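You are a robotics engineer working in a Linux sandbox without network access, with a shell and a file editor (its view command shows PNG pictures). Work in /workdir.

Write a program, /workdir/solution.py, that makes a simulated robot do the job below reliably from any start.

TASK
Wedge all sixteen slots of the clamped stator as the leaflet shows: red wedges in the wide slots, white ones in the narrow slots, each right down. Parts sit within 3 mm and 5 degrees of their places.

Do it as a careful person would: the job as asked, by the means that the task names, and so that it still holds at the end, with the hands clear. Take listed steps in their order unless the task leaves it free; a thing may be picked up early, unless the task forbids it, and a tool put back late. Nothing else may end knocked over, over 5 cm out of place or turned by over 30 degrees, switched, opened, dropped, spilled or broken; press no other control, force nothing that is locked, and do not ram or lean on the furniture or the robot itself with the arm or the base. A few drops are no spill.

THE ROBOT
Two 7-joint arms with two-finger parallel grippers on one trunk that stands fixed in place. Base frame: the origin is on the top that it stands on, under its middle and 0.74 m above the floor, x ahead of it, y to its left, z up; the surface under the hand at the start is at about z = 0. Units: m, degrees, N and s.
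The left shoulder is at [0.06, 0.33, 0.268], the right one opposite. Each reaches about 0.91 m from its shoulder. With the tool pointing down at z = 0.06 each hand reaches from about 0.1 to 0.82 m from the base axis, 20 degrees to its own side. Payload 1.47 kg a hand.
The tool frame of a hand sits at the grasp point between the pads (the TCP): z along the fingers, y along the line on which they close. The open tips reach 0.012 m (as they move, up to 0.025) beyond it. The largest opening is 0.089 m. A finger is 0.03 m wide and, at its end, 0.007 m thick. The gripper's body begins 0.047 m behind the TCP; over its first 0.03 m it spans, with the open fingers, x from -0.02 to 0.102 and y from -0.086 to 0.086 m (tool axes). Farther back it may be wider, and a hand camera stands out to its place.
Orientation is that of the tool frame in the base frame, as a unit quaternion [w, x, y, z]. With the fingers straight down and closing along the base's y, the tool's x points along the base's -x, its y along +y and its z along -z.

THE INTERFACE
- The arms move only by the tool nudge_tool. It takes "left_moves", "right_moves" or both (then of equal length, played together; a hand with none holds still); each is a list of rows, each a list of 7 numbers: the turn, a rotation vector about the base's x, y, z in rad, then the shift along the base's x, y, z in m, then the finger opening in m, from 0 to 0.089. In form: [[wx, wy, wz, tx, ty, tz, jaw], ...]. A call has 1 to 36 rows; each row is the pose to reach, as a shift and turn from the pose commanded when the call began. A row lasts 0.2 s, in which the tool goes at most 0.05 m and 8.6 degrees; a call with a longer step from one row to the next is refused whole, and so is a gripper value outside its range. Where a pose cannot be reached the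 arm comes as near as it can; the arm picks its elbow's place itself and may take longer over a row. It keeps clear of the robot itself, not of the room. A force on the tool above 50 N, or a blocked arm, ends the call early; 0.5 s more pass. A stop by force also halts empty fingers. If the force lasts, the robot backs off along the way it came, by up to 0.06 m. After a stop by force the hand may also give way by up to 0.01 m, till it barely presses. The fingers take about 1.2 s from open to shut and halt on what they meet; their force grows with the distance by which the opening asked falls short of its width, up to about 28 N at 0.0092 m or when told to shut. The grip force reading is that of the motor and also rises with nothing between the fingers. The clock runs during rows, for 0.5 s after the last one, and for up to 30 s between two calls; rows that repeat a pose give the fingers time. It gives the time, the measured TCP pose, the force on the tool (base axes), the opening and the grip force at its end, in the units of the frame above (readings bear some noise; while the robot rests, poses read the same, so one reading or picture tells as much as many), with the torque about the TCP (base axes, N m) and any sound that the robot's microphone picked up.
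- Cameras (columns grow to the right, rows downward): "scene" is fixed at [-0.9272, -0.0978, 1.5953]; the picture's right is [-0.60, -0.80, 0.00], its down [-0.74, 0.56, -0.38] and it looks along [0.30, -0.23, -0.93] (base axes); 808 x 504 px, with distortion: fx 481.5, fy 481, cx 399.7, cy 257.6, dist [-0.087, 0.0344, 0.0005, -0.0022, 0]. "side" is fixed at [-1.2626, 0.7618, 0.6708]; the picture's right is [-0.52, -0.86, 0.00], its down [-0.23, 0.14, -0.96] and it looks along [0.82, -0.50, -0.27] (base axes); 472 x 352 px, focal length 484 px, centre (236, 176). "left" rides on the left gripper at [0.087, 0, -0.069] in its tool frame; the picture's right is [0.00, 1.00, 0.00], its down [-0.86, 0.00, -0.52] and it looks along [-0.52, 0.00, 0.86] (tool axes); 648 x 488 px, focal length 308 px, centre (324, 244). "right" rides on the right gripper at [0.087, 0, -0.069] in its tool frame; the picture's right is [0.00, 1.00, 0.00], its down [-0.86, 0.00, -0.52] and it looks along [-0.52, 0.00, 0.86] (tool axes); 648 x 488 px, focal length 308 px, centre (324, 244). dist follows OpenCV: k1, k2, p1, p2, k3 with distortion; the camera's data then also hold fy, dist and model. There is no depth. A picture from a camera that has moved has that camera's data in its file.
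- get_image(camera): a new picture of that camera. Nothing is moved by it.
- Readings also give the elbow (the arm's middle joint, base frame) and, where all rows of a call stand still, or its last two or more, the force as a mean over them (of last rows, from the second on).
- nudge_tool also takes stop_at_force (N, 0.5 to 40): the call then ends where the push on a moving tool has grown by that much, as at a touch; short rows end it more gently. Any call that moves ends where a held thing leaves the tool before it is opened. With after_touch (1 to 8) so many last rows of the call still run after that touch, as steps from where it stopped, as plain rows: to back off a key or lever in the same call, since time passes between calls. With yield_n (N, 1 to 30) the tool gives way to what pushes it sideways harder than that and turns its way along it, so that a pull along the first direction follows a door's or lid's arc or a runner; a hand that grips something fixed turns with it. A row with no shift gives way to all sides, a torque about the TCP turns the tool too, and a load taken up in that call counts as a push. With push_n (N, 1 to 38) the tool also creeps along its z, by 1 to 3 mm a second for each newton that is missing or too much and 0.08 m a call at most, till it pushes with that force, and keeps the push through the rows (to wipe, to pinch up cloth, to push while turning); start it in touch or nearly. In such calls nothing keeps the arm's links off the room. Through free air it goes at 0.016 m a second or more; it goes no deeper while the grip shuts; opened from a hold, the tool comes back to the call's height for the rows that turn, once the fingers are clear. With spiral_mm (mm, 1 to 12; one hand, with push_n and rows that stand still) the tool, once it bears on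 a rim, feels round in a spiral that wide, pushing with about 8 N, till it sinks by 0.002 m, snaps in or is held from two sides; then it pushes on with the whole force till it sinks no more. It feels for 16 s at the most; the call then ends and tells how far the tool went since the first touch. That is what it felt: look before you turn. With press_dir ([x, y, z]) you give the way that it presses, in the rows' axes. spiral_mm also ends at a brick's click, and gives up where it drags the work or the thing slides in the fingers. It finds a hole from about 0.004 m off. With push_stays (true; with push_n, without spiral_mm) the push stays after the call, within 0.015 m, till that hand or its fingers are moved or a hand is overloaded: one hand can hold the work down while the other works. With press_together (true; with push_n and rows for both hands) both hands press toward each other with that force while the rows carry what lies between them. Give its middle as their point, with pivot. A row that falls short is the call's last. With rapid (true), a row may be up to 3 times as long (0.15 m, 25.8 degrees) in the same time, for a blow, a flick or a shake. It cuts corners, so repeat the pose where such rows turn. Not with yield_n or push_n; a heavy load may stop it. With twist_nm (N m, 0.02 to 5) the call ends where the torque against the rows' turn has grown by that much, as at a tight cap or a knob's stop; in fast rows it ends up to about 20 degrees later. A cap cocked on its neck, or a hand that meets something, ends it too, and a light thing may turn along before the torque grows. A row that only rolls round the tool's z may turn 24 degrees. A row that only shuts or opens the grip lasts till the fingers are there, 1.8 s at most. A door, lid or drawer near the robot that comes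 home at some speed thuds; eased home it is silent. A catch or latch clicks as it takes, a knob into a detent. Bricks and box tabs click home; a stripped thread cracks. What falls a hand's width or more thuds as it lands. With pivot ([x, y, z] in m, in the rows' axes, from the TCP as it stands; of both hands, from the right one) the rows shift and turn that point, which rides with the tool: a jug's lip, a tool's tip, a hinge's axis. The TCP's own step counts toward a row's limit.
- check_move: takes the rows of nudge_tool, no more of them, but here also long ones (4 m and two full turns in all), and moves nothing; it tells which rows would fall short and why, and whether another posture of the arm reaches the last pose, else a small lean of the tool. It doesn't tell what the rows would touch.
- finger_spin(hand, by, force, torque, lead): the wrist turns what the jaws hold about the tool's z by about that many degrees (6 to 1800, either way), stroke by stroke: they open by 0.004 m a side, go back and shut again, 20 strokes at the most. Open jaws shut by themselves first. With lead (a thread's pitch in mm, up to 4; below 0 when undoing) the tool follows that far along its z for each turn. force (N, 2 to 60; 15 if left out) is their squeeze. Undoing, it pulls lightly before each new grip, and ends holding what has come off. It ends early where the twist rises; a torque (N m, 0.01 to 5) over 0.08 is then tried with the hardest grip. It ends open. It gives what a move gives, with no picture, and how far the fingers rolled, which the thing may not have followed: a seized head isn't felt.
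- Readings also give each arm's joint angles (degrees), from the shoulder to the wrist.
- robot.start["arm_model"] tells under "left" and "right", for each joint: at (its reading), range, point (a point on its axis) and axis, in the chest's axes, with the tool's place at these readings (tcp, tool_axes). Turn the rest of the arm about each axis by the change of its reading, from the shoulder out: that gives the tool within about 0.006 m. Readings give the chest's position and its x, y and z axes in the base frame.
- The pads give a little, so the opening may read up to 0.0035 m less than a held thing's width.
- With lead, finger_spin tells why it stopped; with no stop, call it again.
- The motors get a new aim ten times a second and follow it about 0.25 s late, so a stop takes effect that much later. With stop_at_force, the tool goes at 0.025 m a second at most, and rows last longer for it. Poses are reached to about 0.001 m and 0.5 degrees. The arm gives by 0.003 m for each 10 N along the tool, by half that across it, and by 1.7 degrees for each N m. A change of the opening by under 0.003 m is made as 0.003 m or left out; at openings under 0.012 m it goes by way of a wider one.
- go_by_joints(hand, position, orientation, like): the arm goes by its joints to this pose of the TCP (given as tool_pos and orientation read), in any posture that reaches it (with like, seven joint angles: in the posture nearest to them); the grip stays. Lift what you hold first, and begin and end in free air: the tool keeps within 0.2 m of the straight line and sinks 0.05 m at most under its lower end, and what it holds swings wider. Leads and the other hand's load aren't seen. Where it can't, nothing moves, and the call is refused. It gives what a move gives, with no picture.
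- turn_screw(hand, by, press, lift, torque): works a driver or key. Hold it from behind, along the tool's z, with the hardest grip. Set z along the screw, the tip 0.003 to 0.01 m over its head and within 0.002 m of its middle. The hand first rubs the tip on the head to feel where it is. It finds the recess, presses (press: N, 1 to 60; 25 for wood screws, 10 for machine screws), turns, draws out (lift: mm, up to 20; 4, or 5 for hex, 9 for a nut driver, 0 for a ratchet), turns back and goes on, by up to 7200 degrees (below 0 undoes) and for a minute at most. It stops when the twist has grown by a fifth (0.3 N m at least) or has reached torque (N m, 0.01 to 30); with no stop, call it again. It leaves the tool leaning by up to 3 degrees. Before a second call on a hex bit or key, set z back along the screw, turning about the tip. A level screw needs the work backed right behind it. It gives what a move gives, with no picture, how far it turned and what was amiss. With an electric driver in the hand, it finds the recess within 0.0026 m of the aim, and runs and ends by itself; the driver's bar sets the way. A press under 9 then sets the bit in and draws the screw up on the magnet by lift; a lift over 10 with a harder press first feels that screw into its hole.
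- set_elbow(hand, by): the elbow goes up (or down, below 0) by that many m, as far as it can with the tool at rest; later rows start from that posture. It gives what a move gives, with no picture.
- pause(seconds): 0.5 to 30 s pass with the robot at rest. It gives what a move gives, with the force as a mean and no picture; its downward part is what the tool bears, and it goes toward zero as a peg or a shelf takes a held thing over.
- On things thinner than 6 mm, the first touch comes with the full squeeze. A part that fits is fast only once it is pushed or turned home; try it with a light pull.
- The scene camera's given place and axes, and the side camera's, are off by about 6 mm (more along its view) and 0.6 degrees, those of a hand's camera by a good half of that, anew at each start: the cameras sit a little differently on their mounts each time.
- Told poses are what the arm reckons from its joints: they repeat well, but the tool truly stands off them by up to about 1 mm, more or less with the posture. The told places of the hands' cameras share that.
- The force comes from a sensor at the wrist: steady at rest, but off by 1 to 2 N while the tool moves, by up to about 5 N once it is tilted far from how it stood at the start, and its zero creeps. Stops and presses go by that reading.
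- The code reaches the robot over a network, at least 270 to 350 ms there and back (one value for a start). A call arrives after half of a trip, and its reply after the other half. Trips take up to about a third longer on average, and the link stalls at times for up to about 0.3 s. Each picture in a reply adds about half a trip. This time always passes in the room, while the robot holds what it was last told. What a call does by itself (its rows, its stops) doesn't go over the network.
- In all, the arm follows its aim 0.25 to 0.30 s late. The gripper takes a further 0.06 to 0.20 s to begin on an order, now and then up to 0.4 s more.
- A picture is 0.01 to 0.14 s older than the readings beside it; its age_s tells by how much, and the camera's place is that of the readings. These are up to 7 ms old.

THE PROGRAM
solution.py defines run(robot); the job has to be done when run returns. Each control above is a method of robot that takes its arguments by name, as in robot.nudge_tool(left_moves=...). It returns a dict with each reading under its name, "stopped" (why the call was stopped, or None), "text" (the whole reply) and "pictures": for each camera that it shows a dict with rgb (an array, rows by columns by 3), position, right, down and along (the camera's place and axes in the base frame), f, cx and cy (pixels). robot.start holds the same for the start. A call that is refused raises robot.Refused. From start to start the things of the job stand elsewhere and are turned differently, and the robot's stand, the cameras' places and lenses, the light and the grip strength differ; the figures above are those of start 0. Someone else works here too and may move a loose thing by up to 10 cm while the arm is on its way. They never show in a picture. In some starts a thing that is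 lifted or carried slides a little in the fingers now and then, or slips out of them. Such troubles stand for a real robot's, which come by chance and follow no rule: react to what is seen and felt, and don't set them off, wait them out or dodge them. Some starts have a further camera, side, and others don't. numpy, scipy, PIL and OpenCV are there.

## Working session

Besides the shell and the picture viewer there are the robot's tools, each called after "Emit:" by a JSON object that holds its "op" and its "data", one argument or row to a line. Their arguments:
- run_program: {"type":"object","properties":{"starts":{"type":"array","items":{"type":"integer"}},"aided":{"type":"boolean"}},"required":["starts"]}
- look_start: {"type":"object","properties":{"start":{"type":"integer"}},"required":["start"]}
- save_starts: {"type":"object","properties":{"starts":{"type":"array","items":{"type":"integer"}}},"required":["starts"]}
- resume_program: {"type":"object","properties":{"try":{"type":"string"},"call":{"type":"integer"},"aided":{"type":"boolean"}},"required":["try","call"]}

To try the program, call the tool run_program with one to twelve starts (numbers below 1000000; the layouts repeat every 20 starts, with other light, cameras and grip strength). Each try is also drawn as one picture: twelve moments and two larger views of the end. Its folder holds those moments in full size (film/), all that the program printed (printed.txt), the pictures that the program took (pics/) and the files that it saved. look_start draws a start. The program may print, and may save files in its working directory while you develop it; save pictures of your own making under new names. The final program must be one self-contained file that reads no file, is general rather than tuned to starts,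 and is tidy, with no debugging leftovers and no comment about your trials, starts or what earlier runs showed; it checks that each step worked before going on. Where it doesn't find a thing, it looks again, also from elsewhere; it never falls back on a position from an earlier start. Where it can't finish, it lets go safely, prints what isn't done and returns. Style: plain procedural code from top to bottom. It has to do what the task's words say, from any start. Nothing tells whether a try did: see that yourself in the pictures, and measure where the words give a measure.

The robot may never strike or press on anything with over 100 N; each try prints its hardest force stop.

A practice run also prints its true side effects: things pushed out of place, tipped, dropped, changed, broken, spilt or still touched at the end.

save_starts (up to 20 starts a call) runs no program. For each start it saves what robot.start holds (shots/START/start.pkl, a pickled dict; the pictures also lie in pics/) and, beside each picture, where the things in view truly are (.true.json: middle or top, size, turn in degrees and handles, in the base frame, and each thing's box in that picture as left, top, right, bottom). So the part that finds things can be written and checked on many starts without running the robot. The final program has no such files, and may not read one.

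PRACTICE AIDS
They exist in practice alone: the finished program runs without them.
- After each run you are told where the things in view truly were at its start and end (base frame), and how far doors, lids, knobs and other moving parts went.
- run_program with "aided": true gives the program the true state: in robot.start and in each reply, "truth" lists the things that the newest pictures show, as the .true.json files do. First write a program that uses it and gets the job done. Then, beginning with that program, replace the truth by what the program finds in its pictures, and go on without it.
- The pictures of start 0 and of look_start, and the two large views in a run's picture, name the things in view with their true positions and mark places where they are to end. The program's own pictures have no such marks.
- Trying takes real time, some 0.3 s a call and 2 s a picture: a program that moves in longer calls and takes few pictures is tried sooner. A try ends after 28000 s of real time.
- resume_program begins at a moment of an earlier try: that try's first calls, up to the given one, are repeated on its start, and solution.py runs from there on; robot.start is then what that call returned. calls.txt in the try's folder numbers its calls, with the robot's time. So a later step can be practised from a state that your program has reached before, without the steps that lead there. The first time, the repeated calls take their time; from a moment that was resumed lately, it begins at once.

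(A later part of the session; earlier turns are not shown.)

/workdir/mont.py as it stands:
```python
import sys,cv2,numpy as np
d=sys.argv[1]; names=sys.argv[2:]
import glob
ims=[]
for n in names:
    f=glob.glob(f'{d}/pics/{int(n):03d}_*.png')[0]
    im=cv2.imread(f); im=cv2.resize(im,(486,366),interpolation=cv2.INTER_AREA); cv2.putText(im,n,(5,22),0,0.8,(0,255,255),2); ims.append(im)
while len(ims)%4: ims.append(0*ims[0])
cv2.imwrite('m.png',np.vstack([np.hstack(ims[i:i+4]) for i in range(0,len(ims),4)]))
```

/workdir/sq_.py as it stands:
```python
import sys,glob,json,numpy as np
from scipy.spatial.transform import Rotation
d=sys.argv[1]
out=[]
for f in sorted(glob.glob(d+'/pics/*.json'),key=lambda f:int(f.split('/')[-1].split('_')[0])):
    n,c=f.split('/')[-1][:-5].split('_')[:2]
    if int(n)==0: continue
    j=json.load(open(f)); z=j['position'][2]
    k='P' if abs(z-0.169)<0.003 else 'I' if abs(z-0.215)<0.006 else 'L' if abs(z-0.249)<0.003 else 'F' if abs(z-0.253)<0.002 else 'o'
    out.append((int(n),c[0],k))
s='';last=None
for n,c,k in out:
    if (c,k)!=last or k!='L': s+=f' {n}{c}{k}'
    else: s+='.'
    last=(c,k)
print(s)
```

Emit:
{"op": "run_program", "data": {
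  "starts": [130,131,132,133,134,135,136,137,138,139]
}}

```text
start 130: the program ran to its end; ended at 763 s after 291 calls; force stops 0; side effects: none; picture: runs/040_start130/film.png
truly, at the start (base frame, m): wide wedge middle [0.268, 0.13, 0.026], turned -108.0 degrees; wide wedge middle [0.302, 0.119, 0.026], turned -108.0 degrees; wide wedge middle [0.291, 0.083, 0.026], turned -108.0 degrees; narrow wedge middle [0.266, -0.279, 0.026], turned -75.0 degrees; narrow wedge middle [0.276, -0.316, 0.026], turned -75.0 degrees; wide wedge middle [0.337, 0.108, 0.026], turned -108.0 degrees; wide wedge middle [0.325, 0.072, 0.026], turned -108.0 degrees; narrow wedge middle [0.311, -0.306, 0.026], turned -75.0 degrees; wide wedge middle [0.371, 0.097, 0.026], turned -108.0 degrees; wide wedge middle [0.36, 0.061, 0.026], turned -108.0 degrees; narrow wedge middle [0.336, -0.26, 0.026], turned -75.0 degrees; narrow wedge middle [0.346, -0.297, 0.026], turned -75.0 degrees; wide wedge block middle [0.314, 0.095, 0.009], turned -108.0 degrees; narrow wedge block middle [0.288, -0.293, 0.009], turned -75.0 degrees; stator leaflet middle [0.577, -0.102, 0.133], turned -95.0 degrees; spinner nut middle [0.302, 0.222, 0.012], turned -90.0 degrees
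truly, at the end (base frame, m): wide wedge middle [0.362, -0.097, 0.052], turned -101.0 degrees; wide wedge middle [0.332, -0.126, 0.052], turned 11.0 degrees; narrow wedge middle [0.356, -0.111, 0.052], turned -124.0 degrees; narrow wedge middle [0.346, -0.121, 0.052], turned -146.0 degrees; wide wedge middle [0.318, -0.127, 0.052], turned -11.0 degrees; wide wedge middle [0.289, -0.097, 0.052], turned -79.0 degrees; narrow wedge middle [0.305, -0.121, 0.052], turned -34.0 degrees; narrow wedge middle [0.294, -0.111, 0.052], turned -56.0 degrees; wide wedge middle [0.289, -0.083, 0.052], turned -101.0 degrees; wide wedge middle [0.318, -0.053, 0.052], turned 11.0 degrees; narrow wedge middle [0.294, -0.069, 0.052], turned -124.0 degrees; narrow wedge middle [0.304, -0.059, 0.052], turned -146.0 degrees; wide wedge middle [0.332, -0.053, 0.052], turned -11.0 degrees; wide wedge middle [0.362, -0.083, 0.052], turned -79.0 degrees; narrow wedge middle [0.346, -0.059, 0.052], turned -34.0 degrees; narrow wedge middle [0.356, -0.069, 0.052], turned -56.0 degrees
All eight red wedges are in and down.
All eight white wedges are in and down.

start 131: the program ran to its end; ended at 1580 s after 612 calls; force stops 0; side effects: none; picture: runs/040_start131/film.png
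truly, at the start (base frame, m): wide wedge middle [0.139, 0.24, 0.026], turned -71.0 degrees; wide wedge middle [0.151, 0.204, 0.026], turned -71.0 degrees; narrow wedge middle [0.222, -0.081, 0.026], turned -101.0 degrees; narrow wedge middle [0.215, -0.118, 0.026], turned -101.0 degrees; wide wedge middle [0.173, 0.251, 0.026], turned -71.0 degrees; wide wedge middle [0.185, 0.215, 0.026], turned -71.0 degrees; narrow wedge middle [0.258, -0.088, 0.026], turned -101.0 degrees; narrow wedge middle [0.25, -0.125, 0.026], turned -101.0 degrees; wide wedge middle [0.207, 0.263, 0.026], turned -71.0 degrees; wide wedge middle [0.219, 0.227, 0.026], turned -71.0 degrees; narrow wedge middle [0.293, -0.095, 0.026], turned -101.0 degrees; narrow wedge middle [0.286, -0.132, 0.026], turned -101.0 degrees; wide wedge middle [0.241, 0.275, 0.026], turned -71.0 degrees; wide wedge middle [0.254, 0.239, 0.026], turned -71.0 degrees; narrow wedge middle [0.328, -0.102, 0.026], turned -101.0 degrees; narrow wedge middle [0.321, -0.139, 0.026], turned -101.0 degrees
truly, at the end (base frame, m): wide wedge middle [0.361, 0.053, 0.052], turned 79.0 degrees; wide wedge middle [0.318, 0.024, 0.052], turned 169.0 degrees; narrow wedge middle [0.304, 0.029, 0.052], turned -34.0 degrees; narrow wedge middle [0.346, 0.029, 0.052], turned -146.0 degrees; wide wedge middle [0.332, 0.024, 0.052], turned -169.0 degrees; wide wedge middle [0.289, 0.068, 0.052], turned -101.0 degrees; narrow wedge middle [0.294, 0.081, 0.052], turned -124.0 degrees; narrow wedge middle [0.356, 0.039, 0.052], turned -124.0 degrees; wide wedge middle [0.289, 0.053, 0.052], turned -79.0 degrees; wide wedge middle [0.318, 0.097, 0.052], turned 11.0 degrees; narrow wedge middle [0.346, 0.091, 0.052], turned -34.0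 degrees; narrow wedge middle [0.294, 0.04, 0.052], turned -56.0 degrees; wide wedge middle [0.332, 0.097, 0.052], turned -11.0 degrees; wide wedge middle [0.362, 0.067, 0.052], turned -79.0 degrees; narrow wedge middle [0.356, 0.081, 0.052], turned -56.0 degrees; narrow wedge middle [0.304, 0.091, 0.052], turned -146.0 degrees
All eight red wedges are in and down.
All eight white wedges are in and down.

start 132: the program ran to its end; ended at 717 s after 277 calls; force stops 0; side effects: none; picture: runs/040_start132/film.png
truly, at the start (base frame, m): wide wedge middle [0.274, 0.219, 0.026], turned -76.0 degrees; wide wedge middle [0.284, 0.182, 0.026], turned -76.0 degrees; wide wedge middle [0.309, 0.227, 0.026], turned -76.0 degrees; wide wedge middle [0.319, 0.19, 0.026], turned -76.0 degrees; narrow wedge middle [0.243, -0.162, 0.026], turned -85.0 degrees; narrow wedge middle [0.247, -0.2, 0.026], turned -85.0 degrees; wide wedge middle [0.344, 0.236, 0.026], turned -76.0 degrees; wide wedge middle [0.353, 0.199, 0.026], turned -76.0 degrees; narrow wedge middle [0.279, -0.159, 0.026], turned -85.0 degrees; narrow wedge middle [0.283, -0.197, 0.026], turned -85.0 degrees; wide wedge middle [0.379, 0.245, 0.026], turned -76.0 degrees; wide wedge middle [0.388, 0.208, 0.026], turned -76.0 degrees; narrow wedge middle [0.315, -0.155, 0.026], turned -85.0 degrees; narrow wedge middle [0.319, -0.193, 0.026], turned -85.0 degrees; stator leaflet middle [0.558, 0.016, 0.133], turned -97.0 degrees; wide wedge block middle [0.331, 0.213, 0.009], turned -76.0 degrees
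truly, at the end (base frame, m): wide wedge middle [0.361, 0.003, 0.052], turned -101.0 degrees; wide wedge middle [0.332, -0.026, 0.052], turned 11.0 degrees; narrow wedge middle [0.346, -0.021, 0.052], turned -146.0 degrees; narrow wedge middle [0.356, -0.01, 0.052], turned -124.0 degrees; wide wedge middle [0.318, -0.026, 0.052], turned -11.0 degrees; wide wedge middle [0.288, 0.003, 0.052], turned -79.0 degrees; narrow wedge middle [0.294, -0.01, 0.052], turned -56.0 degrees; narrow wedge middle [0.304, -0.021, 0.052], turned -34.0 degrees; wide wedge middle [0.289, 0.017, 0.052], turned -101.0 degrees; wide wedge middle [0.318, 0.047, 0.052], turned 11.0 degrees; narrow wedge middle [0.304, 0.041, 0.052], turned -147.0 degrees; narrow wedge middle [0.294, 0.031, 0.052], turned -124.0 degrees; wide wedge middle [0.332, 0.047, 0.052], turned -11.0 degrees; wide wedge middle [0.361, 0.017, 0.052], turned -79.0 degrees; narrow wedge middle [0.356, 0.031, 0.052], turned -56.0 degrees; narrow wedge middle [0.346, 0.041, 0.052], turned -34.0 degrees
All eight red wedges are in and down.
All eight white wedges are in and down.

start 133: the program ran to its end; ended at 725 s after 275 calls; force stops 0; side effects: none; picture: runs/040_start133/film.png
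truly, at the start (base frame, m): wide wedge middle [0.261, 0.222, 0.026], turned -71.0 degrees; wide wedge middle [0.273, 0.186, 0.026], turned -71.0 degrees; narrow wedge middle [0.228, -0.181, 0.026], turned -65.0 degrees; wide wedge middle [0.295, 0.234, 0.026], turned -71.0 degrees; wide wedge middle [0.307, 0.198, 0.026], turned -71.0 degrees; narrow wedge middle [0.26, -0.166, 0.026], turned -65.0 degrees; narrow wedge middle [0.277, -0.2, 0.026], turned -65.0 degrees; wide wedge middle [0.329, 0.245, 0.026], turned -71.0 degrees; wide wedge middle [0.341, 0.209, 0.026], turned -71.0 degrees; narrow wedge middle [0.293, -0.151, 0.026], turned -65.0 degrees; narrow wedge middle [0.309, -0.185, 0.026], turned -65.0 degrees; wide wedge middle [0.363, 0.257, 0.026], turned -71.0 degrees; wide wedge middle [0.375, 0.221, 0.026], turned -71.0 degrees; narrow wedge middle [0.326, -0.135, 0.026], turned -65.0 degrees; narrow wedge middle [0.342, -0.17, 0.026], turned -65.0 degrees; stator leaflet middle [0.596, -0.06, 0.133], turned -84.0 degrees
truly, at the end (base frame, m): wide wedge middle [0.361, 0.003, 0.052], turned -101.0 degrees; wide wedge middle [0.318, -0.026, 0.052], turned -11.0 degrees; narrow wedge middle [0.346, -0.021, 0.052], turned -146.0 degrees; narrow wedge middle [0.356, -0.011, 0.052], turned -124.0 degrees; wide wedge middle [0.332, -0.026, 0.052], turned 11.0 degrees; wide wedge middle [0.289, 0.003, 0.052], turned -79.0 degrees; narrow wedge middle [0.294, -0.011, 0.052], turned -56.0 degrees; narrow wedge middle [0.304, -0.021, 0.052], turned -34.0 degrees; wide wedge middle [0.289, 0.018, 0.052], turned -101.0 degrees; wide wedge middle [0.318, 0.047, 0.052], turned 11.0 degrees; narrow wedge middle [0.304, 0.041, 0.052], turned -146.0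 degrees; narrow wedge middle [0.294, 0.031, 0.052], turned -124.0 degrees; wide wedge middle [0.332, 0.047, 0.052], turned -11.0 degrees; wide wedge middle [0.362, 0.017, 0.052], turned -79.0 degrees; narrow wedge middle [0.356, 0.031, 0.052], turned -56.0 degrees; narrow wedge middle [0.346, 0.041, 0.052], turned -34.0 degrees
All eight red wedges are in and down.
All eight white wedges are in and down.

start 134: the program ran to its end; ended at 736 s after 282 calls; force stops 0; side effects: none; picture: runs/040_start134/film.png
truly, at the start (base frame, m): wide wedge middle [0.163, 0.264, 0.026], turned -103.0 degrees; wide wedge middle [0.154, 0.227, 0.026], turned -103.0 degrees; narrow wedge middle [0.186, -0.187, 0.026], turned -94.0 degrees; narrow wedge middle [0.183, -0.225, 0.026], turned -94.0 degrees; wide wedge middle [0.198, 0.256, 0.026], turned -103.0 degrees; wide wedge middle [0.189, 0.219, 0.026], turned -103.0 degrees; narrow wedge middle [0.221, -0.189, 0.026], turned -94.0 degrees; narrow wedge middle [0.219, -0.227, 0.026], turned -94.0 degrees; wide wedge middle [0.233, 0.248, 0.026], turned -103.0 degrees; wide wedge middle [0.225, 0.211, 0.026], turned -103.0 degrees; narrow wedge middle [0.257, -0.192, 0.026], turned -94.0 degrees; narrow wedge middle [0.255, -0.23, 0.026], turned -94.0 degrees; wide wedge middle [0.268, 0.24, 0.026], turned -103.0 degrees; wide wedge middle [0.26, 0.203, 0.026], turned -103.0 degrees; narrow wedge middle [0.293, -0.195, 0.026], turned -94.0 degrees; narrow wedge middle [0.291, -0.232, 0.026], turned -94.0 degrees
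truly, at the end (base frame, m): wide wedge middle [0.262, 0.003, 0.052], turned -101.0 degrees; wide wedge middle [0.233, -0.026, 0.052], turned 11.0 degrees; narrow wedge middle [0.204, -0.021, 0.052], turned -34.0 degrees; narrow wedge middle [0.256, -0.011, 0.052], turned 56.0 degrees; wide wedge middle [0.218, -0.026, 0.052], turned -11.0 degrees; wide wedge middle [0.189, 0.003, 0.052], turned -79.0 degrees; narrow wedge middle [0.194, -0.011, 0.052], turned -56.0 degrees; narrow wedge middle [0.246, -0.021, 0.052], turned -146.0 degrees; wide wedge middle [0.189, 0.017, 0.052], turned -101.0 degrees; wide wedge middle [0.218, 0.047, 0.052], turned 11.0 degrees; narrow wedge middle [0.205, 0.041, 0.052], turned -146.0 degrees; narrow wedge middle [0.194, 0.031, 0.052], turned -124.0 degrees; wide wedge middle [0.232, 0.047, 0.052], turned -11.0 degrees; wide wedge middle [0.261, 0.017, 0.052], turned -79.0 degrees; narrow wedge middle [0.256, 0.031, 0.052], turned -56.0 degrees; narrow wedge middle [0.246, 0.041, 0.052], turned -34.0 degrees
All eight red wedges are in and down.
All eight white wedges are in and down.

start 135: the program ran to its end; ended at 702 s after 272 calls; force stops 0; side effects: none; picture: runs/040_start135/film.png
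truly, at the start (base frame, m): wide wedge middle [0.297, 0.238, 0.026], turned -74.0 degrees; wide wedge middle [0.307, 0.202, 0.026], turned -74.0 degrees; wide wedge middle [0.331, 0.248, 0.026], turned -74.0 degrees; wide wedge middle [0.342, 0.212, 0.026], turned -74.0 degrees; wide wedge middle [0.366, 0.258, 0.026], turned -74.0 degrees; wide wedge middle [0.377, 0.222, 0.026], turned -74.0 degrees; narrow wedge middle [0.266, -0.124, 0.026], turned -106.0 degrees; narrow wedge middle [0.255, -0.16, 0.026], turned -106.0 degrees; wide wedge middle [0.401, 0.268, 0.026], turned -74.0 degrees; wide wedge middle [0.411, 0.232, 0.026], turned -74.0 degrees; narrow wedge middle [0.3, -0.134, 0.026], turned -106.0 degrees; narrow wedge middle [0.29, -0.17, 0.026], turned -106.0 degrees; stator leaflet middle [0.562, 0.114, 0.133], turned -86.0 degrees; wide wedge block middle [0.354, 0.235, 0.009], turned -74.0 degrees; spinner nut middle [0.302, 0.372, 0.012], turned -90.0 degrees; narrow wedge block middle [0.243, -0.137, 0.009], turned -106.0 degrees
truly, at the end (base frame, m): wide wedge middle [0.361, 0.053, 0.052], turned -101.0 degrees; wide wedge middle [0.332, 0.024, 0.052], turned 11.0 degrees; narrow wedge middle [0.294, 0.039, 0.052], turned -56.0 degrees; narrow wedge middle [0.356, 0.039, 0.052], turned -124.0 degrees; wide wedge middle [0.318, 0.024, 0.052], turned -11.0 degrees; wide wedge middle [0.289, 0.053, 0.052], turned -79.0 degrees; narrow wedge middle [0.294, 0.081, 0.052], turned -124.0 degrees; narrow wedge middle [0.346, 0.029, 0.052], turned -146.0 degrees; wide wedge middle [0.289, 0.067, 0.052], turned -101.0 degrees; wide wedge middle [0.318, 0.097, 0.052], turned 11.0 degrees; narrow wedge middle [0.346, 0.091, 0.052], turned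 -34.0 degrees; narrow wedge middle [0.304, 0.029, 0.052], turned -34.0 degrees; wide wedge middle [0.332, 0.097, 0.052], turned -11.0 degrees; wide wedge middle [0.361, 0.068, 0.052], turned -79.0 degrees; narrow wedge middle [0.356, 0.081, 0.052], turned -56.0 degrees; narrow wedge middle [0.304, 0.091, 0.052], turned -146.0 degrees
All eight red wedges are in and down.
All eight white wedges are in and down.

start 136: the program ran to its end; ended at 719 s after 274 calls; force stops 0; side effects: none; picture: runs/040_start136/film.png
truly, at the start (base frame, m): wide wedge middle [0.227, 0.214, 0.026], turned -91.0 degrees; wide wedge middle [0.227, 0.176, 0.026], turned -91.0 degrees; wide wedge middle [0.263, 0.214, 0.026], turned -91.0 degrees; wide wedge middle [0.263, 0.176, 0.026], turned -91.0 degrees; narrow wedge middle [0.224, -0.141, 0.026], turned -86.0 degrees; wide wedge middle [0.299, 0.213, 0.026], turned -91.0 degrees; wide wedge middle [0.299, 0.175, 0.026], turned -91.0 degrees; narrow wedge middle [0.26, -0.138, 0.026], turned -86.0 degrees; narrow wedge middle [0.263, -0.176, 0.026], turned -86.0 degrees; stator leaflet middle [0.544, 0.063, 0.133], turned -101.0 degrees; wide wedge block middle [0.245, 0.195, 0.009], turned -91.0 degrees; spinner nut middle [0.302, 0.322, 0.012], turned -90.0 degrees; small thumb nut middle [0.245, 0.337, 0.007], turned -90.0 degrees; drive collar middle [0.298, 0.38, 0.005], turned -90.0 degrees; small thumb nut middle [0.245, 0.385, 0.007], turned -90.0 degrees; fan impeller middle [0.402, 0.415, 0.011], turned -90.0 degrees
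truly, at the end (base frame, m): wide wedge middle [0.361, 0.003, 0.052], turned -101.0 degrees; wide wedge middle [0.332, -0.026, 0.052], turned 11.0 degrees; narrow wedge middle [0.304, -0.021, 0.052], turned -33.0 degrees; narrow wedge middle [0.356, -0.011, 0.052], turned 56.0 degrees; wide wedge middle [0.318, -0.026, 0.052], turned -11.0 degrees; wide wedge middle [0.289, 0.003, 0.052], turned -79.0 degrees; narrow wedge middle [0.294, 0.031, 0.052], turned -124.0 degrees; narrow wedge middle [0.346, -0.021, 0.052], turned -146.0 degrees; wide wedge middle [0.289, 0.017, 0.052], turned -101.0 degrees; wide wedge middle [0.318, 0.047, 0.052], turned 11.0 degrees; narrow wedge middle [0.304, 0.041, 0.052], turned -146.0 degrees; narrow wedge middle [0.294, -0.011, 0.052], turned -56.0 degrees; wide wedge middle [0.332, 0.047, 0.052], turned -11.0 degrees; wide wedge middle [0.361, 0.017, 0.052], turned -79.0 degrees; narrow wedge middle [0.356, 0.031, 0.052], turned -56.0 degrees; narrow wedge middle [0.346, 0.041, 0.052], turned -34.0 degrees
All eight red wedges are in and down.
All eight white wedges are in and down.

start 137: the program ran to its end; ended at 745 s after 280 calls; force stops 0; side effects: none; picture: runs/040_start137/film.png
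truly, at the start (base frame, m): wide wedge middle [0.198, 0.165, 0.026], turned -60.0 degrees; narrow wedge middle [0.337, -0.1, 0.026], turned -113.0 degrees; narrow wedge middle [0.323, -0.135, 0.026], turned -113.0 degrees; wide wedge middle [0.21, 0.216, 0.026], turned -60.0 degrees; wide wedge middle [0.229, 0.183, 0.026], turned -60.0 degrees; narrow wedge middle [0.371, -0.114, 0.026], turned -113.0 degrees; narrow wedge middle [0.356, -0.149, 0.026], turned -113.0 degrees; wide wedge middle [0.241, 0.234, 0.026], turned -60.0 degrees; wide wedge middle [0.26, 0.201, 0.026], turned -60.0 degrees; narrow wedge middle [0.404, -0.128, 0.026], turned -113.0 degrees; narrow wedge middle [0.389, -0.163, 0.026], turned -113.0 degrees; wide wedge middle [0.272, 0.252, 0.026], turned -60.0 degrees; wide wedge middle [0.291, 0.219, 0.026], turned -60.0 degrees; narrow wedge middle [0.437, -0.142, 0.026], turned -113.0 degrees; narrow wedge middle [0.423, -0.177, 0.026], turned -113.0 degrees; wide wedge block middle [0.235, 0.208, 0.009], turned -60.0 degrees
truly, at the end (base frame, m): wide wedge middle [0.361, 0.053, 0.052], turned 79.0 degrees; wide wedge middle [0.289, 0.053, 0.052], turned -79.0 degrees; narrow wedge middle [0.304, 0.029, 0.052], turned -34.0 degrees; narrow wedge middle [0.356, 0.039, 0.052], turned -124.0 degrees; wide wedge middle [0.332, 0.024, 0.052], turned -169.0 degrees; wide wedge middle [0.289, 0.068, 0.052], turned -101.0 degrees; narrow wedge middle [0.294, 0.081, 0.052], turned -124.0 degrees; narrow wedge middle [0.346, 0.029, 0.052], turned -146.0 degrees; wide wedge middle [0.318, 0.024, 0.052], turned -11.0 degrees; wide wedge middle [0.332, 0.097, 0.052], turned -11.0 degrees; narrow wedge middle [0.346, 0.091, 0.052], turned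 -34.0 degrees; narrow wedge middle [0.294, 0.039, 0.052], turned -56.0 degrees; wide wedge middle [0.318, 0.097, 0.052], turned 11.0 degrees; wide wedge middle [0.362, 0.067, 0.052], turned -79.0 degrees; narrow wedge middle [0.356, 0.081, 0.052], turned -56.0 degrees; narrow wedge middle [0.305, 0.091, 0.052], turned -146.0 degrees
All eight red wedges are in and down.
All eight white wedges are in and down.

start 138: the program ran to its end; ended at 719 s after 272 calls; force stops 0; side effects: none; picture: runs/040_start138/film.png
truly, at the start (base frame, m): narrow wedge middle [0.259, -0.23, 0.026], turned -115.0 degrees; narrow wedge middle [0.243, -0.264, 0.026], turned -115.0 degrees; wide wedge middle [0.26, 0.122, 0.026], turned -82.0 degrees; wide wedge middle [0.265, 0.084, 0.026], turned -82.0 degrees; narrow wedge middle [0.292, -0.245, 0.026], turned -115.0 degrees; narrow wedge middle [0.276, -0.28, 0.026], turned -115.0 degrees; wide wedge middle [0.295, 0.127, 0.026], turned -82.0 degrees; wide wedge middle [0.301, 0.09, 0.026], turned -82.0 degrees; narrow wedge middle [0.324, -0.26, 0.026], turned -115.0 degrees; narrow wedge middle [0.308, -0.295, 0.026], turned -115.0 degrees; wide wedge middle [0.331, 0.132, 0.026], turned -82.0 degrees; wide wedge middle [0.336, 0.095, 0.026], turned -82.0 degrees; narrow wedge middle [0.357, -0.276, 0.026], turned -115.0 degrees; narrow wedge middle [0.341, -0.31, 0.026], turned -115.0 degrees; narrow wedge block middle [0.3, -0.27, 0.009], turned -115.0 degrees; stator leaflet middle [0.577, -0.129, 0.133], turned -96.0 degrees
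truly, at the end (base frame, m): wide wedge middle [0.362, -0.097, 0.052], turned -101.0 degrees; wide wedge middle [0.318, -0.126, 0.052], turned -11.0 degrees; narrow wedge middle [0.305, -0.121, 0.052], turned -34.0 degrees; narrow wedge middle [0.356, -0.111, 0.052], turned -124.0 degrees; wide wedge middle [0.332, -0.126, 0.052], turned 11.0 degrees; wide wedge middle [0.289, -0.083, 0.052], turned -101.0 degrees; narrow wedge middle [0.294, -0.111, 0.052], turned -56.0 degrees; narrow wedge middle [0.346, -0.121, 0.052], turned -146.0 degrees; wide wedge middle [0.289, -0.097, 0.052], turned -79.0 degrees; wide wedge middle [0.332, -0.054, 0.052], turned -11.0 degrees; narrow wedge middle [0.304, -0.059, 0.052], turned -146.0 degrees; narrow wedge middle [0.294, -0.069, 0.052], turned -124.0 degrees; wide wedge middle [0.318, -0.054, 0.052], turned 11.0 degrees; wide wedge middle [0.362, -0.083, 0.052], turned -79.0 degrees; narrow wedge middle [0.356, -0.069, 0.052], turned -56.0 degrees; narrow wedge middle [0.346, -0.059, 0.052], turned -34.0 degrees
All eight red wedges are in and down.
All eight white wedges are in and down.

start 139: the program ran to its end; ended at 734 s after 278 calls; force stops 0; side effects: none; picture: runs/040_start139/film.png
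truly, at the start (base frame, m): wide wedge middle [0.223, 0.139, 0.026], turned -91.0 degrees; wide wedge middle [0.222, 0.101, 0.026], turned -91.0 degrees; wide wedge middle [0.259, 0.138, 0.026], turned -91.0 degrees; wide wedge middle [0.258, 0.1, 0.026], turned -91.0 degrees; narrow wedge middle [0.223, -0.244, 0.026], turned -87.0 degrees; wide wedge middle [0.295, 0.137, 0.026], turned -91.0 degrees; wide wedge middle [0.294, 0.099, 0.026], turned -91.0 degrees; narrow wedge middle [0.257, -0.204, 0.026], turned -87.0 degrees; narrow wedge middle [0.259, -0.242, 0.026], turned -87.0 degrees; wide wedge middle [0.331, 0.136, 0.026], turned -91.0 degrees; wide wedge middle [0.33, 0.098, 0.026], turned -91.0 degrees; narrow wedge middle [0.293, -0.202, 0.026], turned -87.0 degrees; narrow wedge middle [0.295, -0.24, 0.026], turned -87.0 degrees; stator leaflet middle [0.512, -0.036, 0.133], turned -77.0 degrees; wide wedge block middle [0.276, 0.119, 0.009], turned -91.0 degrees; narrow wedge block middle [0.24, -0.224, 0.009], turned -87.0 degrees
truly, at the end (base frame, m): wide wedge middle [0.311, -0.047, 0.052], turned -101.0 degrees; wide wedge middle [0.268, -0.076, 0.052], turned -11.0 degrees; narrow wedge middle [0.296, -0.071, 0.052], turned -146.0 degrees; narrow wedge middle [0.306, -0.061, 0.052], turned -124.0 degrees; wide wedge middle [0.282, -0.076, 0.052], turned 11.0 degrees; wide wedge middle [0.238, -0.047, 0.052], turned -79.0 degrees; narrow wedge middle [0.244, -0.061, 0.052], turned -56.0 degrees; narrow wedge middle [0.254, -0.071, 0.052], turned -34.0 degrees; wide wedge middle [0.239, -0.033, 0.052], turned -101.0 degrees; wide wedge middle [0.268, -0.003, 0.052], turned 11.0 degrees; narrow wedge middle [0.254, -0.009, 0.052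], turned -146.0 degrees; narrow wedge middle [0.244, -0.019, 0.052], turned -124.0 degrees; wide wedge middle [0.282, -0.003, 0.052], turned -11.0 degrees; wide wedge middle [0.312, -0.033, 0.052], turned -79.0 degrees; narrow wedge middle [0.306, -0.019, 0.052], turned -56.0 degrees; narrow wedge middle [0.296, -0.009, 0.052], turned -34.0 degrees
All eight red wedges are in and down.
All eight white wedges are in and down.
```

```bash
cd /workdir && for s in 130 131 132 133 134 135 136 137 138 139; do echo "== $s"; python3 sq_.py runs/040_start$s | cut -d' ' -f20- | cut -c1-700; done; cat > fin.py <<'E'
import glob,cv2,numpy as np
ims=[]
for d in sorted(glob.glob('runs/038_start*'))+sorted(glob.glob('runs/040_start*')):
    f=sorted(glob.glob(d+'/pics/*.png'),key=lambda f:int(f.split('/')[-1].split('_')[0]))[-1]
    im=cv2.imread(f)[110:370,190:450]; im=cv2.resize(im,(390,390),interpolation=cv2.INTER_CUBIC)
    cv2.putText(im,d[-3:],(5,24),0,0.8,(0,255,255),2); ims.append(im)
cv2.imwrite('fin.png',np.vstack([np.hstack(ims[i:i+5]) for i in range(0,20,5)]))
E
python3 fin.py; cmp solution.py runs/040_start139/solution.py && cmp solution.py runs/038_start120/solution.py && echo same
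```

```text
== 130
66rP 72rI 79rP 85rI 92rP 98rI 104rP 110rI 116rP 122rP 128rI 134rP 140rI 151rP 156rI 162rP 168rP 173rI 206rF 217lP 223lI 228lP 234lI 239lP 245lI 250lP 256lI 261lP 266lI 272lP 277lP 283lI 288lP 293lI 299lP 304lI 335lF
== 131
65rP 73rP 79rI 86rP 92rI 98rP 104rP 110rI 117rP 122rI 129rP 134rI 142rP 147rP 154rI 162rP 169rI 176rP 182rP 188rP 195rF 197rL....... 218rF 220rL....... 248rF 250rL....... 275rF 277rL........................ 346lL... 368rF 370rL................... 423rF 425rL....... 449rF 451rL........... 499lI 538rF 548lP 553lP 559lI 564lP 569lI 574lP 579lI 586lP 591lI 596lP 601lI 606lP 611lI 617lP 623lP 628lI 634lP 639lI 669lF
== 132
64rP 70rI 77rP 84rI 90rP 97rI 103rP 109rI 115rP 121rI 127rP 133rI 139rP 145rI 151rP 156rI 189rF 201lP 206lI 212lP 217lI 223lP 228lI 234lP 239lI 250lP 255lI 261lP 266lI 272lP 277lI 282lP 288lI 319lF
== 133
63ro 67rP 73rI 80rP 86rI 93rP 99rI 105rP 111rI 117rP 123rI 129rP 135rI 141rP 147rI 153rP 158rI 191rF 203lP 208lI 215lP 220lI 226lP 231lI 237lP 242lI 248lP 253lI 259lP 264lI 269lP 275lI 280lP 286lI 317lF
== 134
63ro 68rP 75rP 82rI 88rP 95rI 101rP 107rI 114rP 120rI 126rP 131rI 137rP 143rI 149rP 155rI 161rP 167rI 199rF 211lP 216lI 222lP 227lI 233lP 238lI 244lP 249lI 254lP 260lI 265lP 271lI 276lP 282lI 288lP 295lI 326lF
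== 135
65rP 71rI 78rP 84rI 91rP 97rI 103rP 109rI 115rP 121rI 127rP 133rI 139rP 145rI 151rP 157rI 190rF 201lP 206lI 212lP 217lI 223lP 228lI 234lP 239lI 245lP 250lI 256lP 261lI 267lP 272lI 278lP 283lI 314lF
== 136
64rP 70rI 77rP 84rI 90rP 97rI 103rP 109rI 116rP 122rI 128rP 133rI 140rP 145rI 151rP 157rI 190rF 201lP 207lI 212lP 218lI 224lP 229lI 235lP 240lI 246lP 251lI 256lP 262lI 267lP 273lI 279lP 286lI 317lF
== 137
63rP 70rP 77rI 83rP 89rI 96rP 102rI 109rP 115rI 121rP 126rI 132rP 138rI 146rP 153rI 160rP 166rI 198rF 209lP 215lI 221lP 226lI 232lP 237lI 242lP 248lI 253lP 259lI 264lP 270lI 275lP 280lI 286lP 291lI 322lF
== 138
65rP 71rI 78rP 84rI 91rP 97rI 103rP 109rI 115rP 121rI 127rP 133rI 139rP 145rI 151rP 157rI 189rF 201lP 206lI 212lP 217lI 223lP 228lI 234lP 239lI 245lP 250lI 256lP 261lI 267lP 272lI 278lP 283lI 314lF
== 139
65rP 71rI 78rP 84rI 91rP 97rI 103rP 109rI 115rP 121rI 127rP 133rI 139rP 145rI 151rP 156rI 189rF 200lP 206lI 212lP 217lI 229lP 234lI 240lP 245lI 251lP 256lI 262lP 267lI 273lP 278lI 284lP 289lI 320lF
same
```

View /workdir/fin.png

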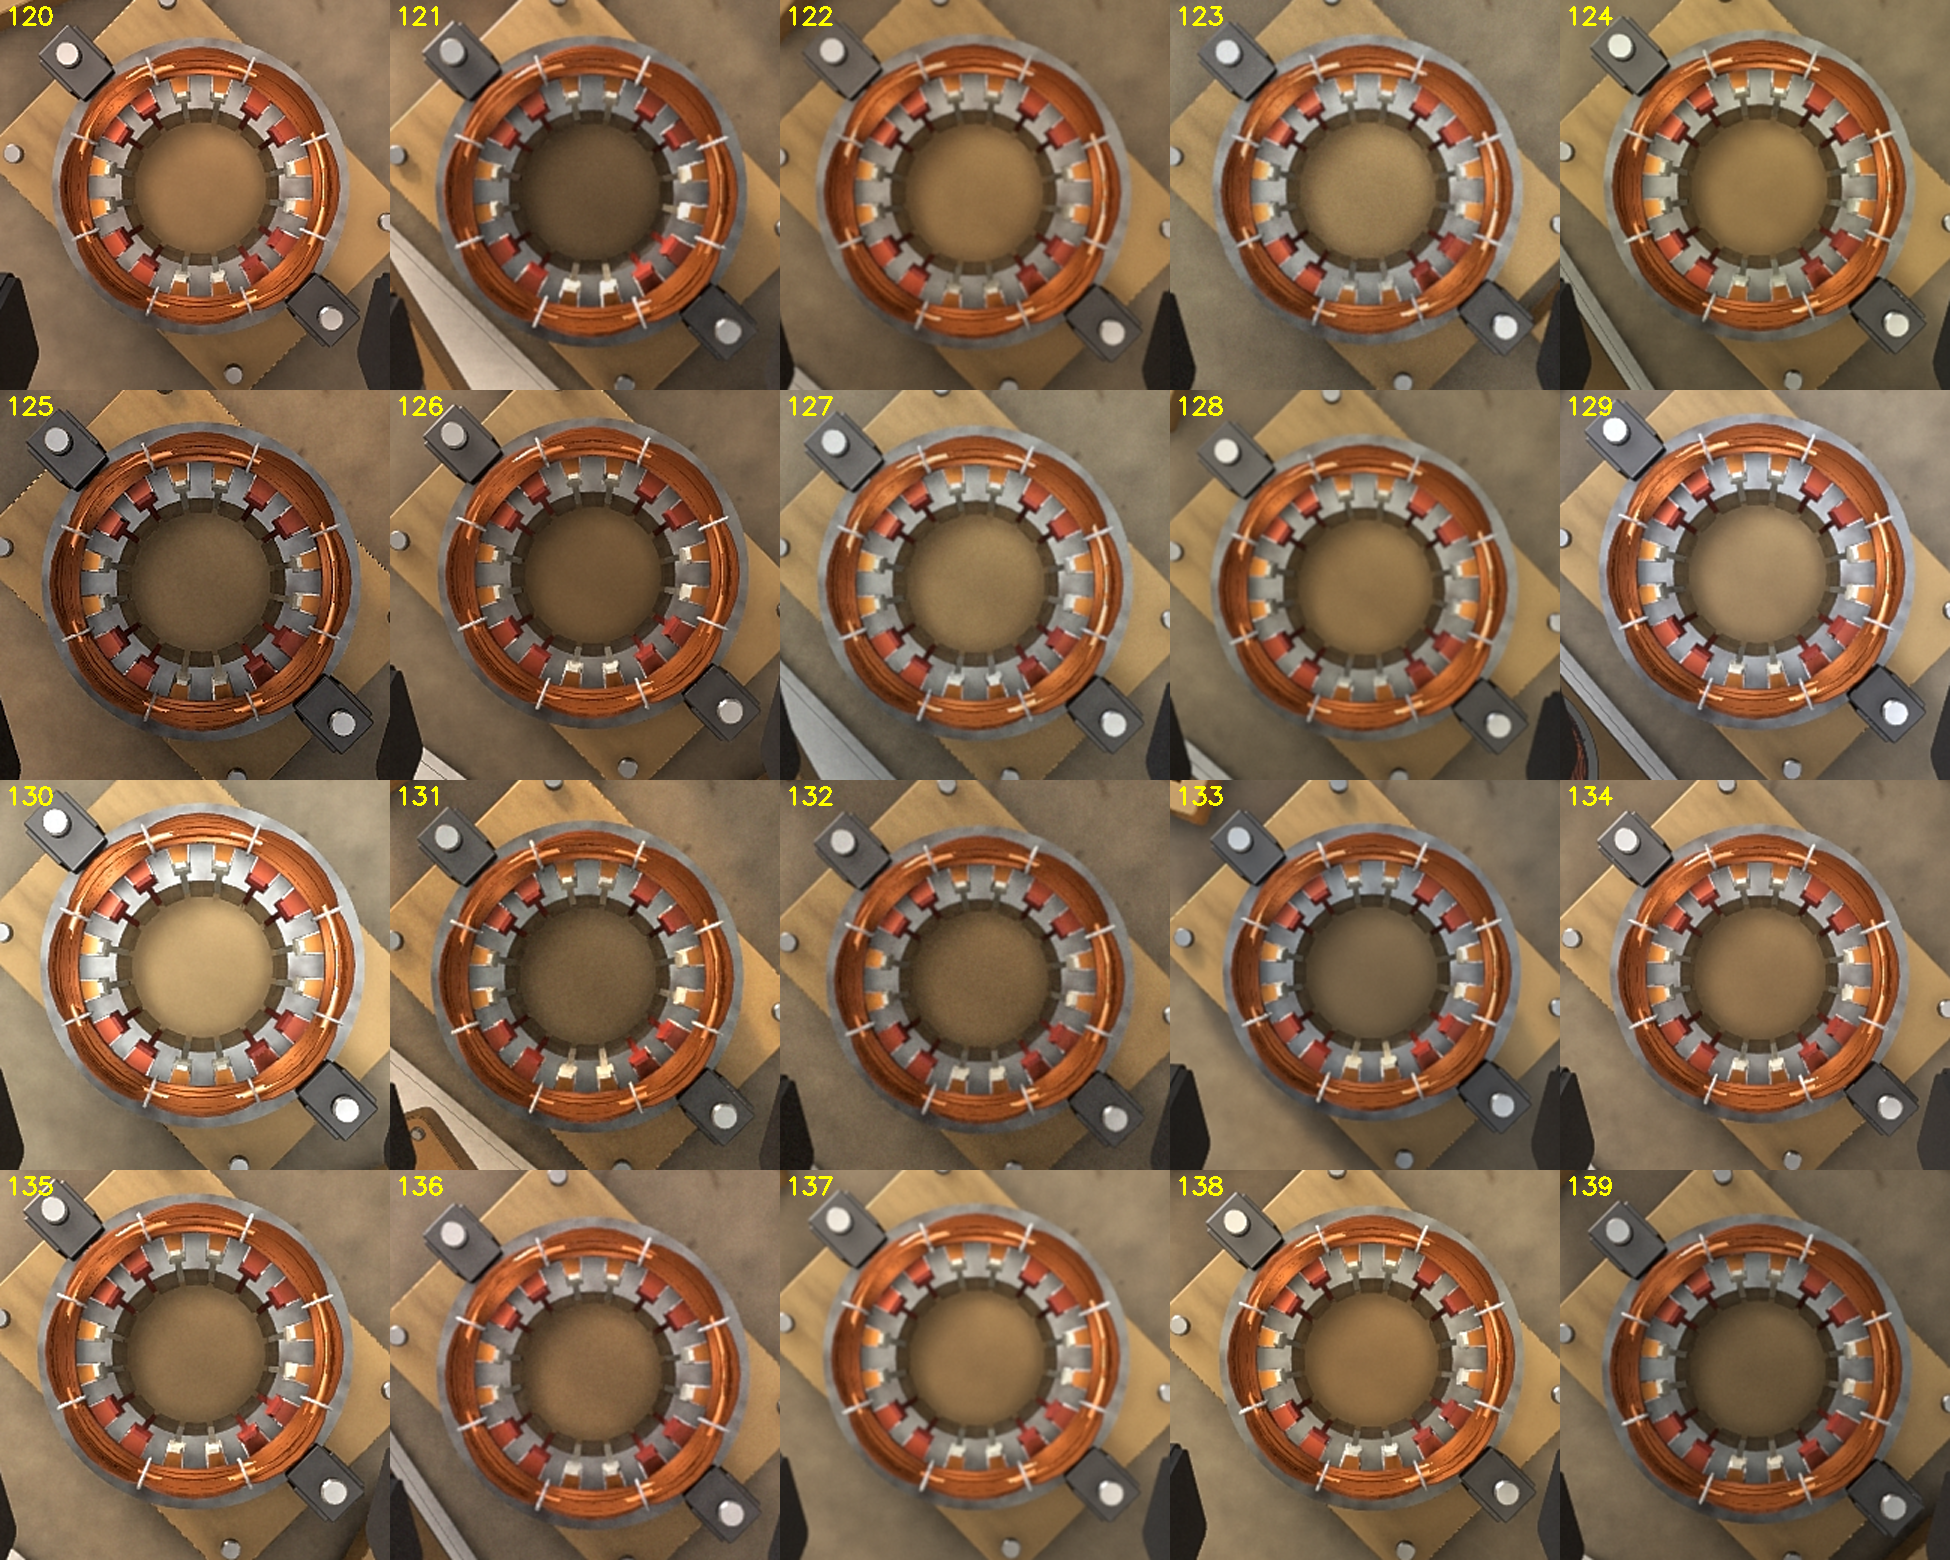

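```bash
cd /workdir && ls runs/040_start131/pics | grep png | awk -F_ '$1>170 && $1<540 {printf "%s%s ", $1, substr($2,1,1)}'; echo
```

```text
176r 182r 188r 195r 197r 199r 201r 203r 206r 208r 210r 212r 218r 220r 222r 224r 226r 229r 231r 233r 235r 248r 250r 252r 255r 257r 259r 261r 263r 265r 275r 277r 279r 281r 284r 286r 288r 290r 292r 294r 296r 299r 301r 303r 305r 307r 309r 318r 320r 322r 324r 327r 329r 331r 333r 335r 346l 348l 350l 352l 368r 370r 372r 374r 376r 379r 381r 383r 385r 387r 389r 391r 393r 395r 397r 400r 402r 404r 406r 408r 410r 423r 425r 427r 429r 431r 433r 435r 437r 440r 449r 451r 453r 455r 457r 460r 462r 464r 466r 468r 470r 472r 474r 499l 538r 
```

```bash
cd /workdir && python3 mont.py runs/040_start131 182 195 206 210 218 231 259 263 275 324 348 368 406 435 468 499
```

```text
(no output)
```

View /workdir/m.png

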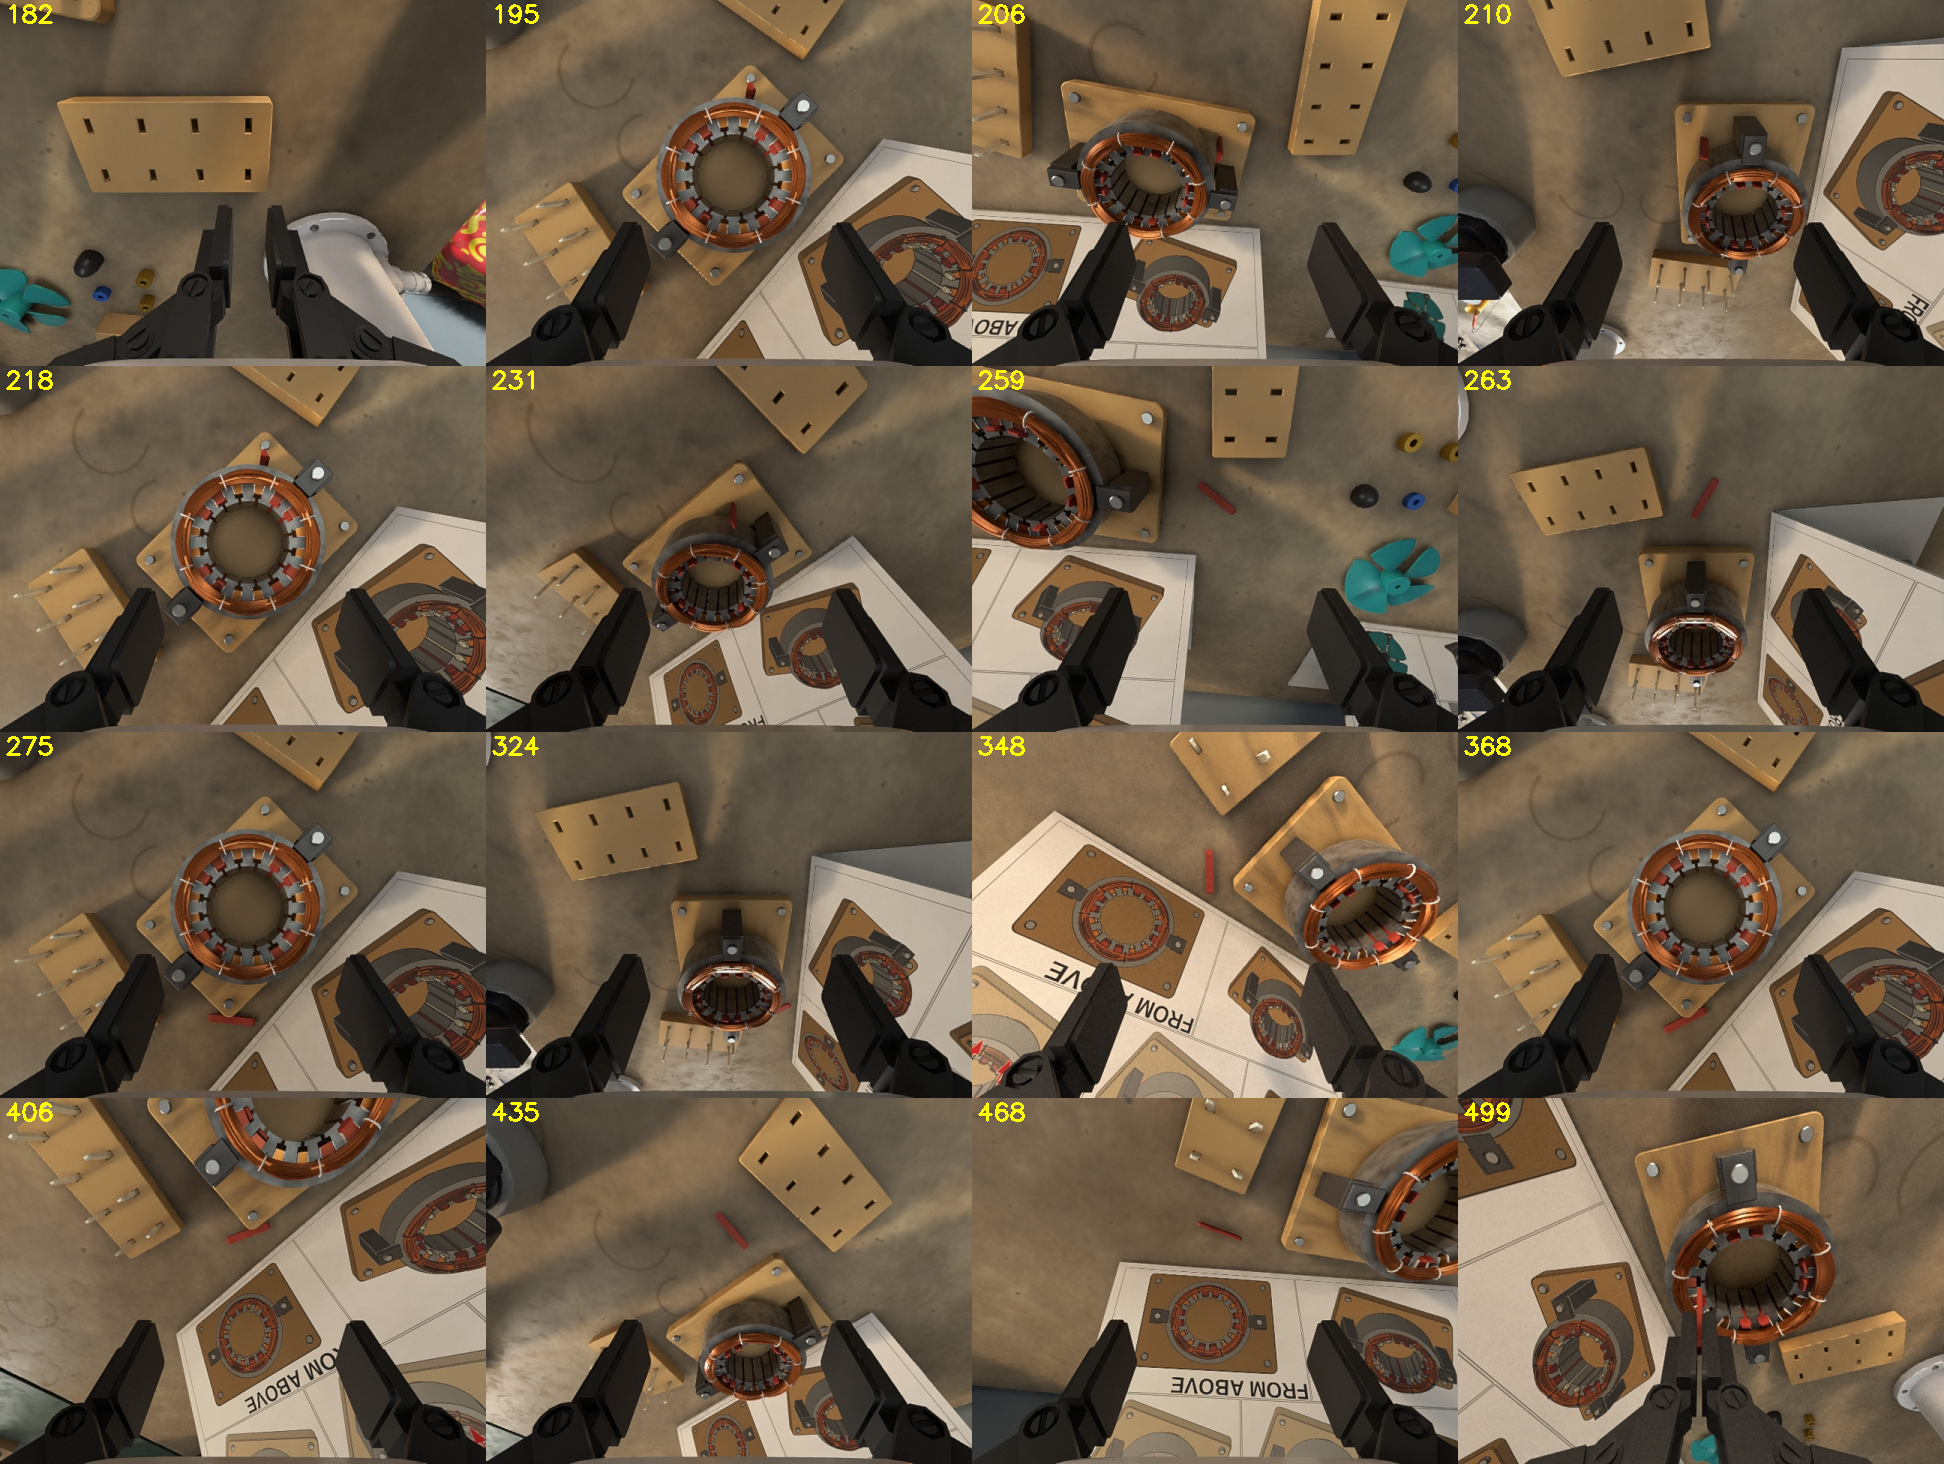

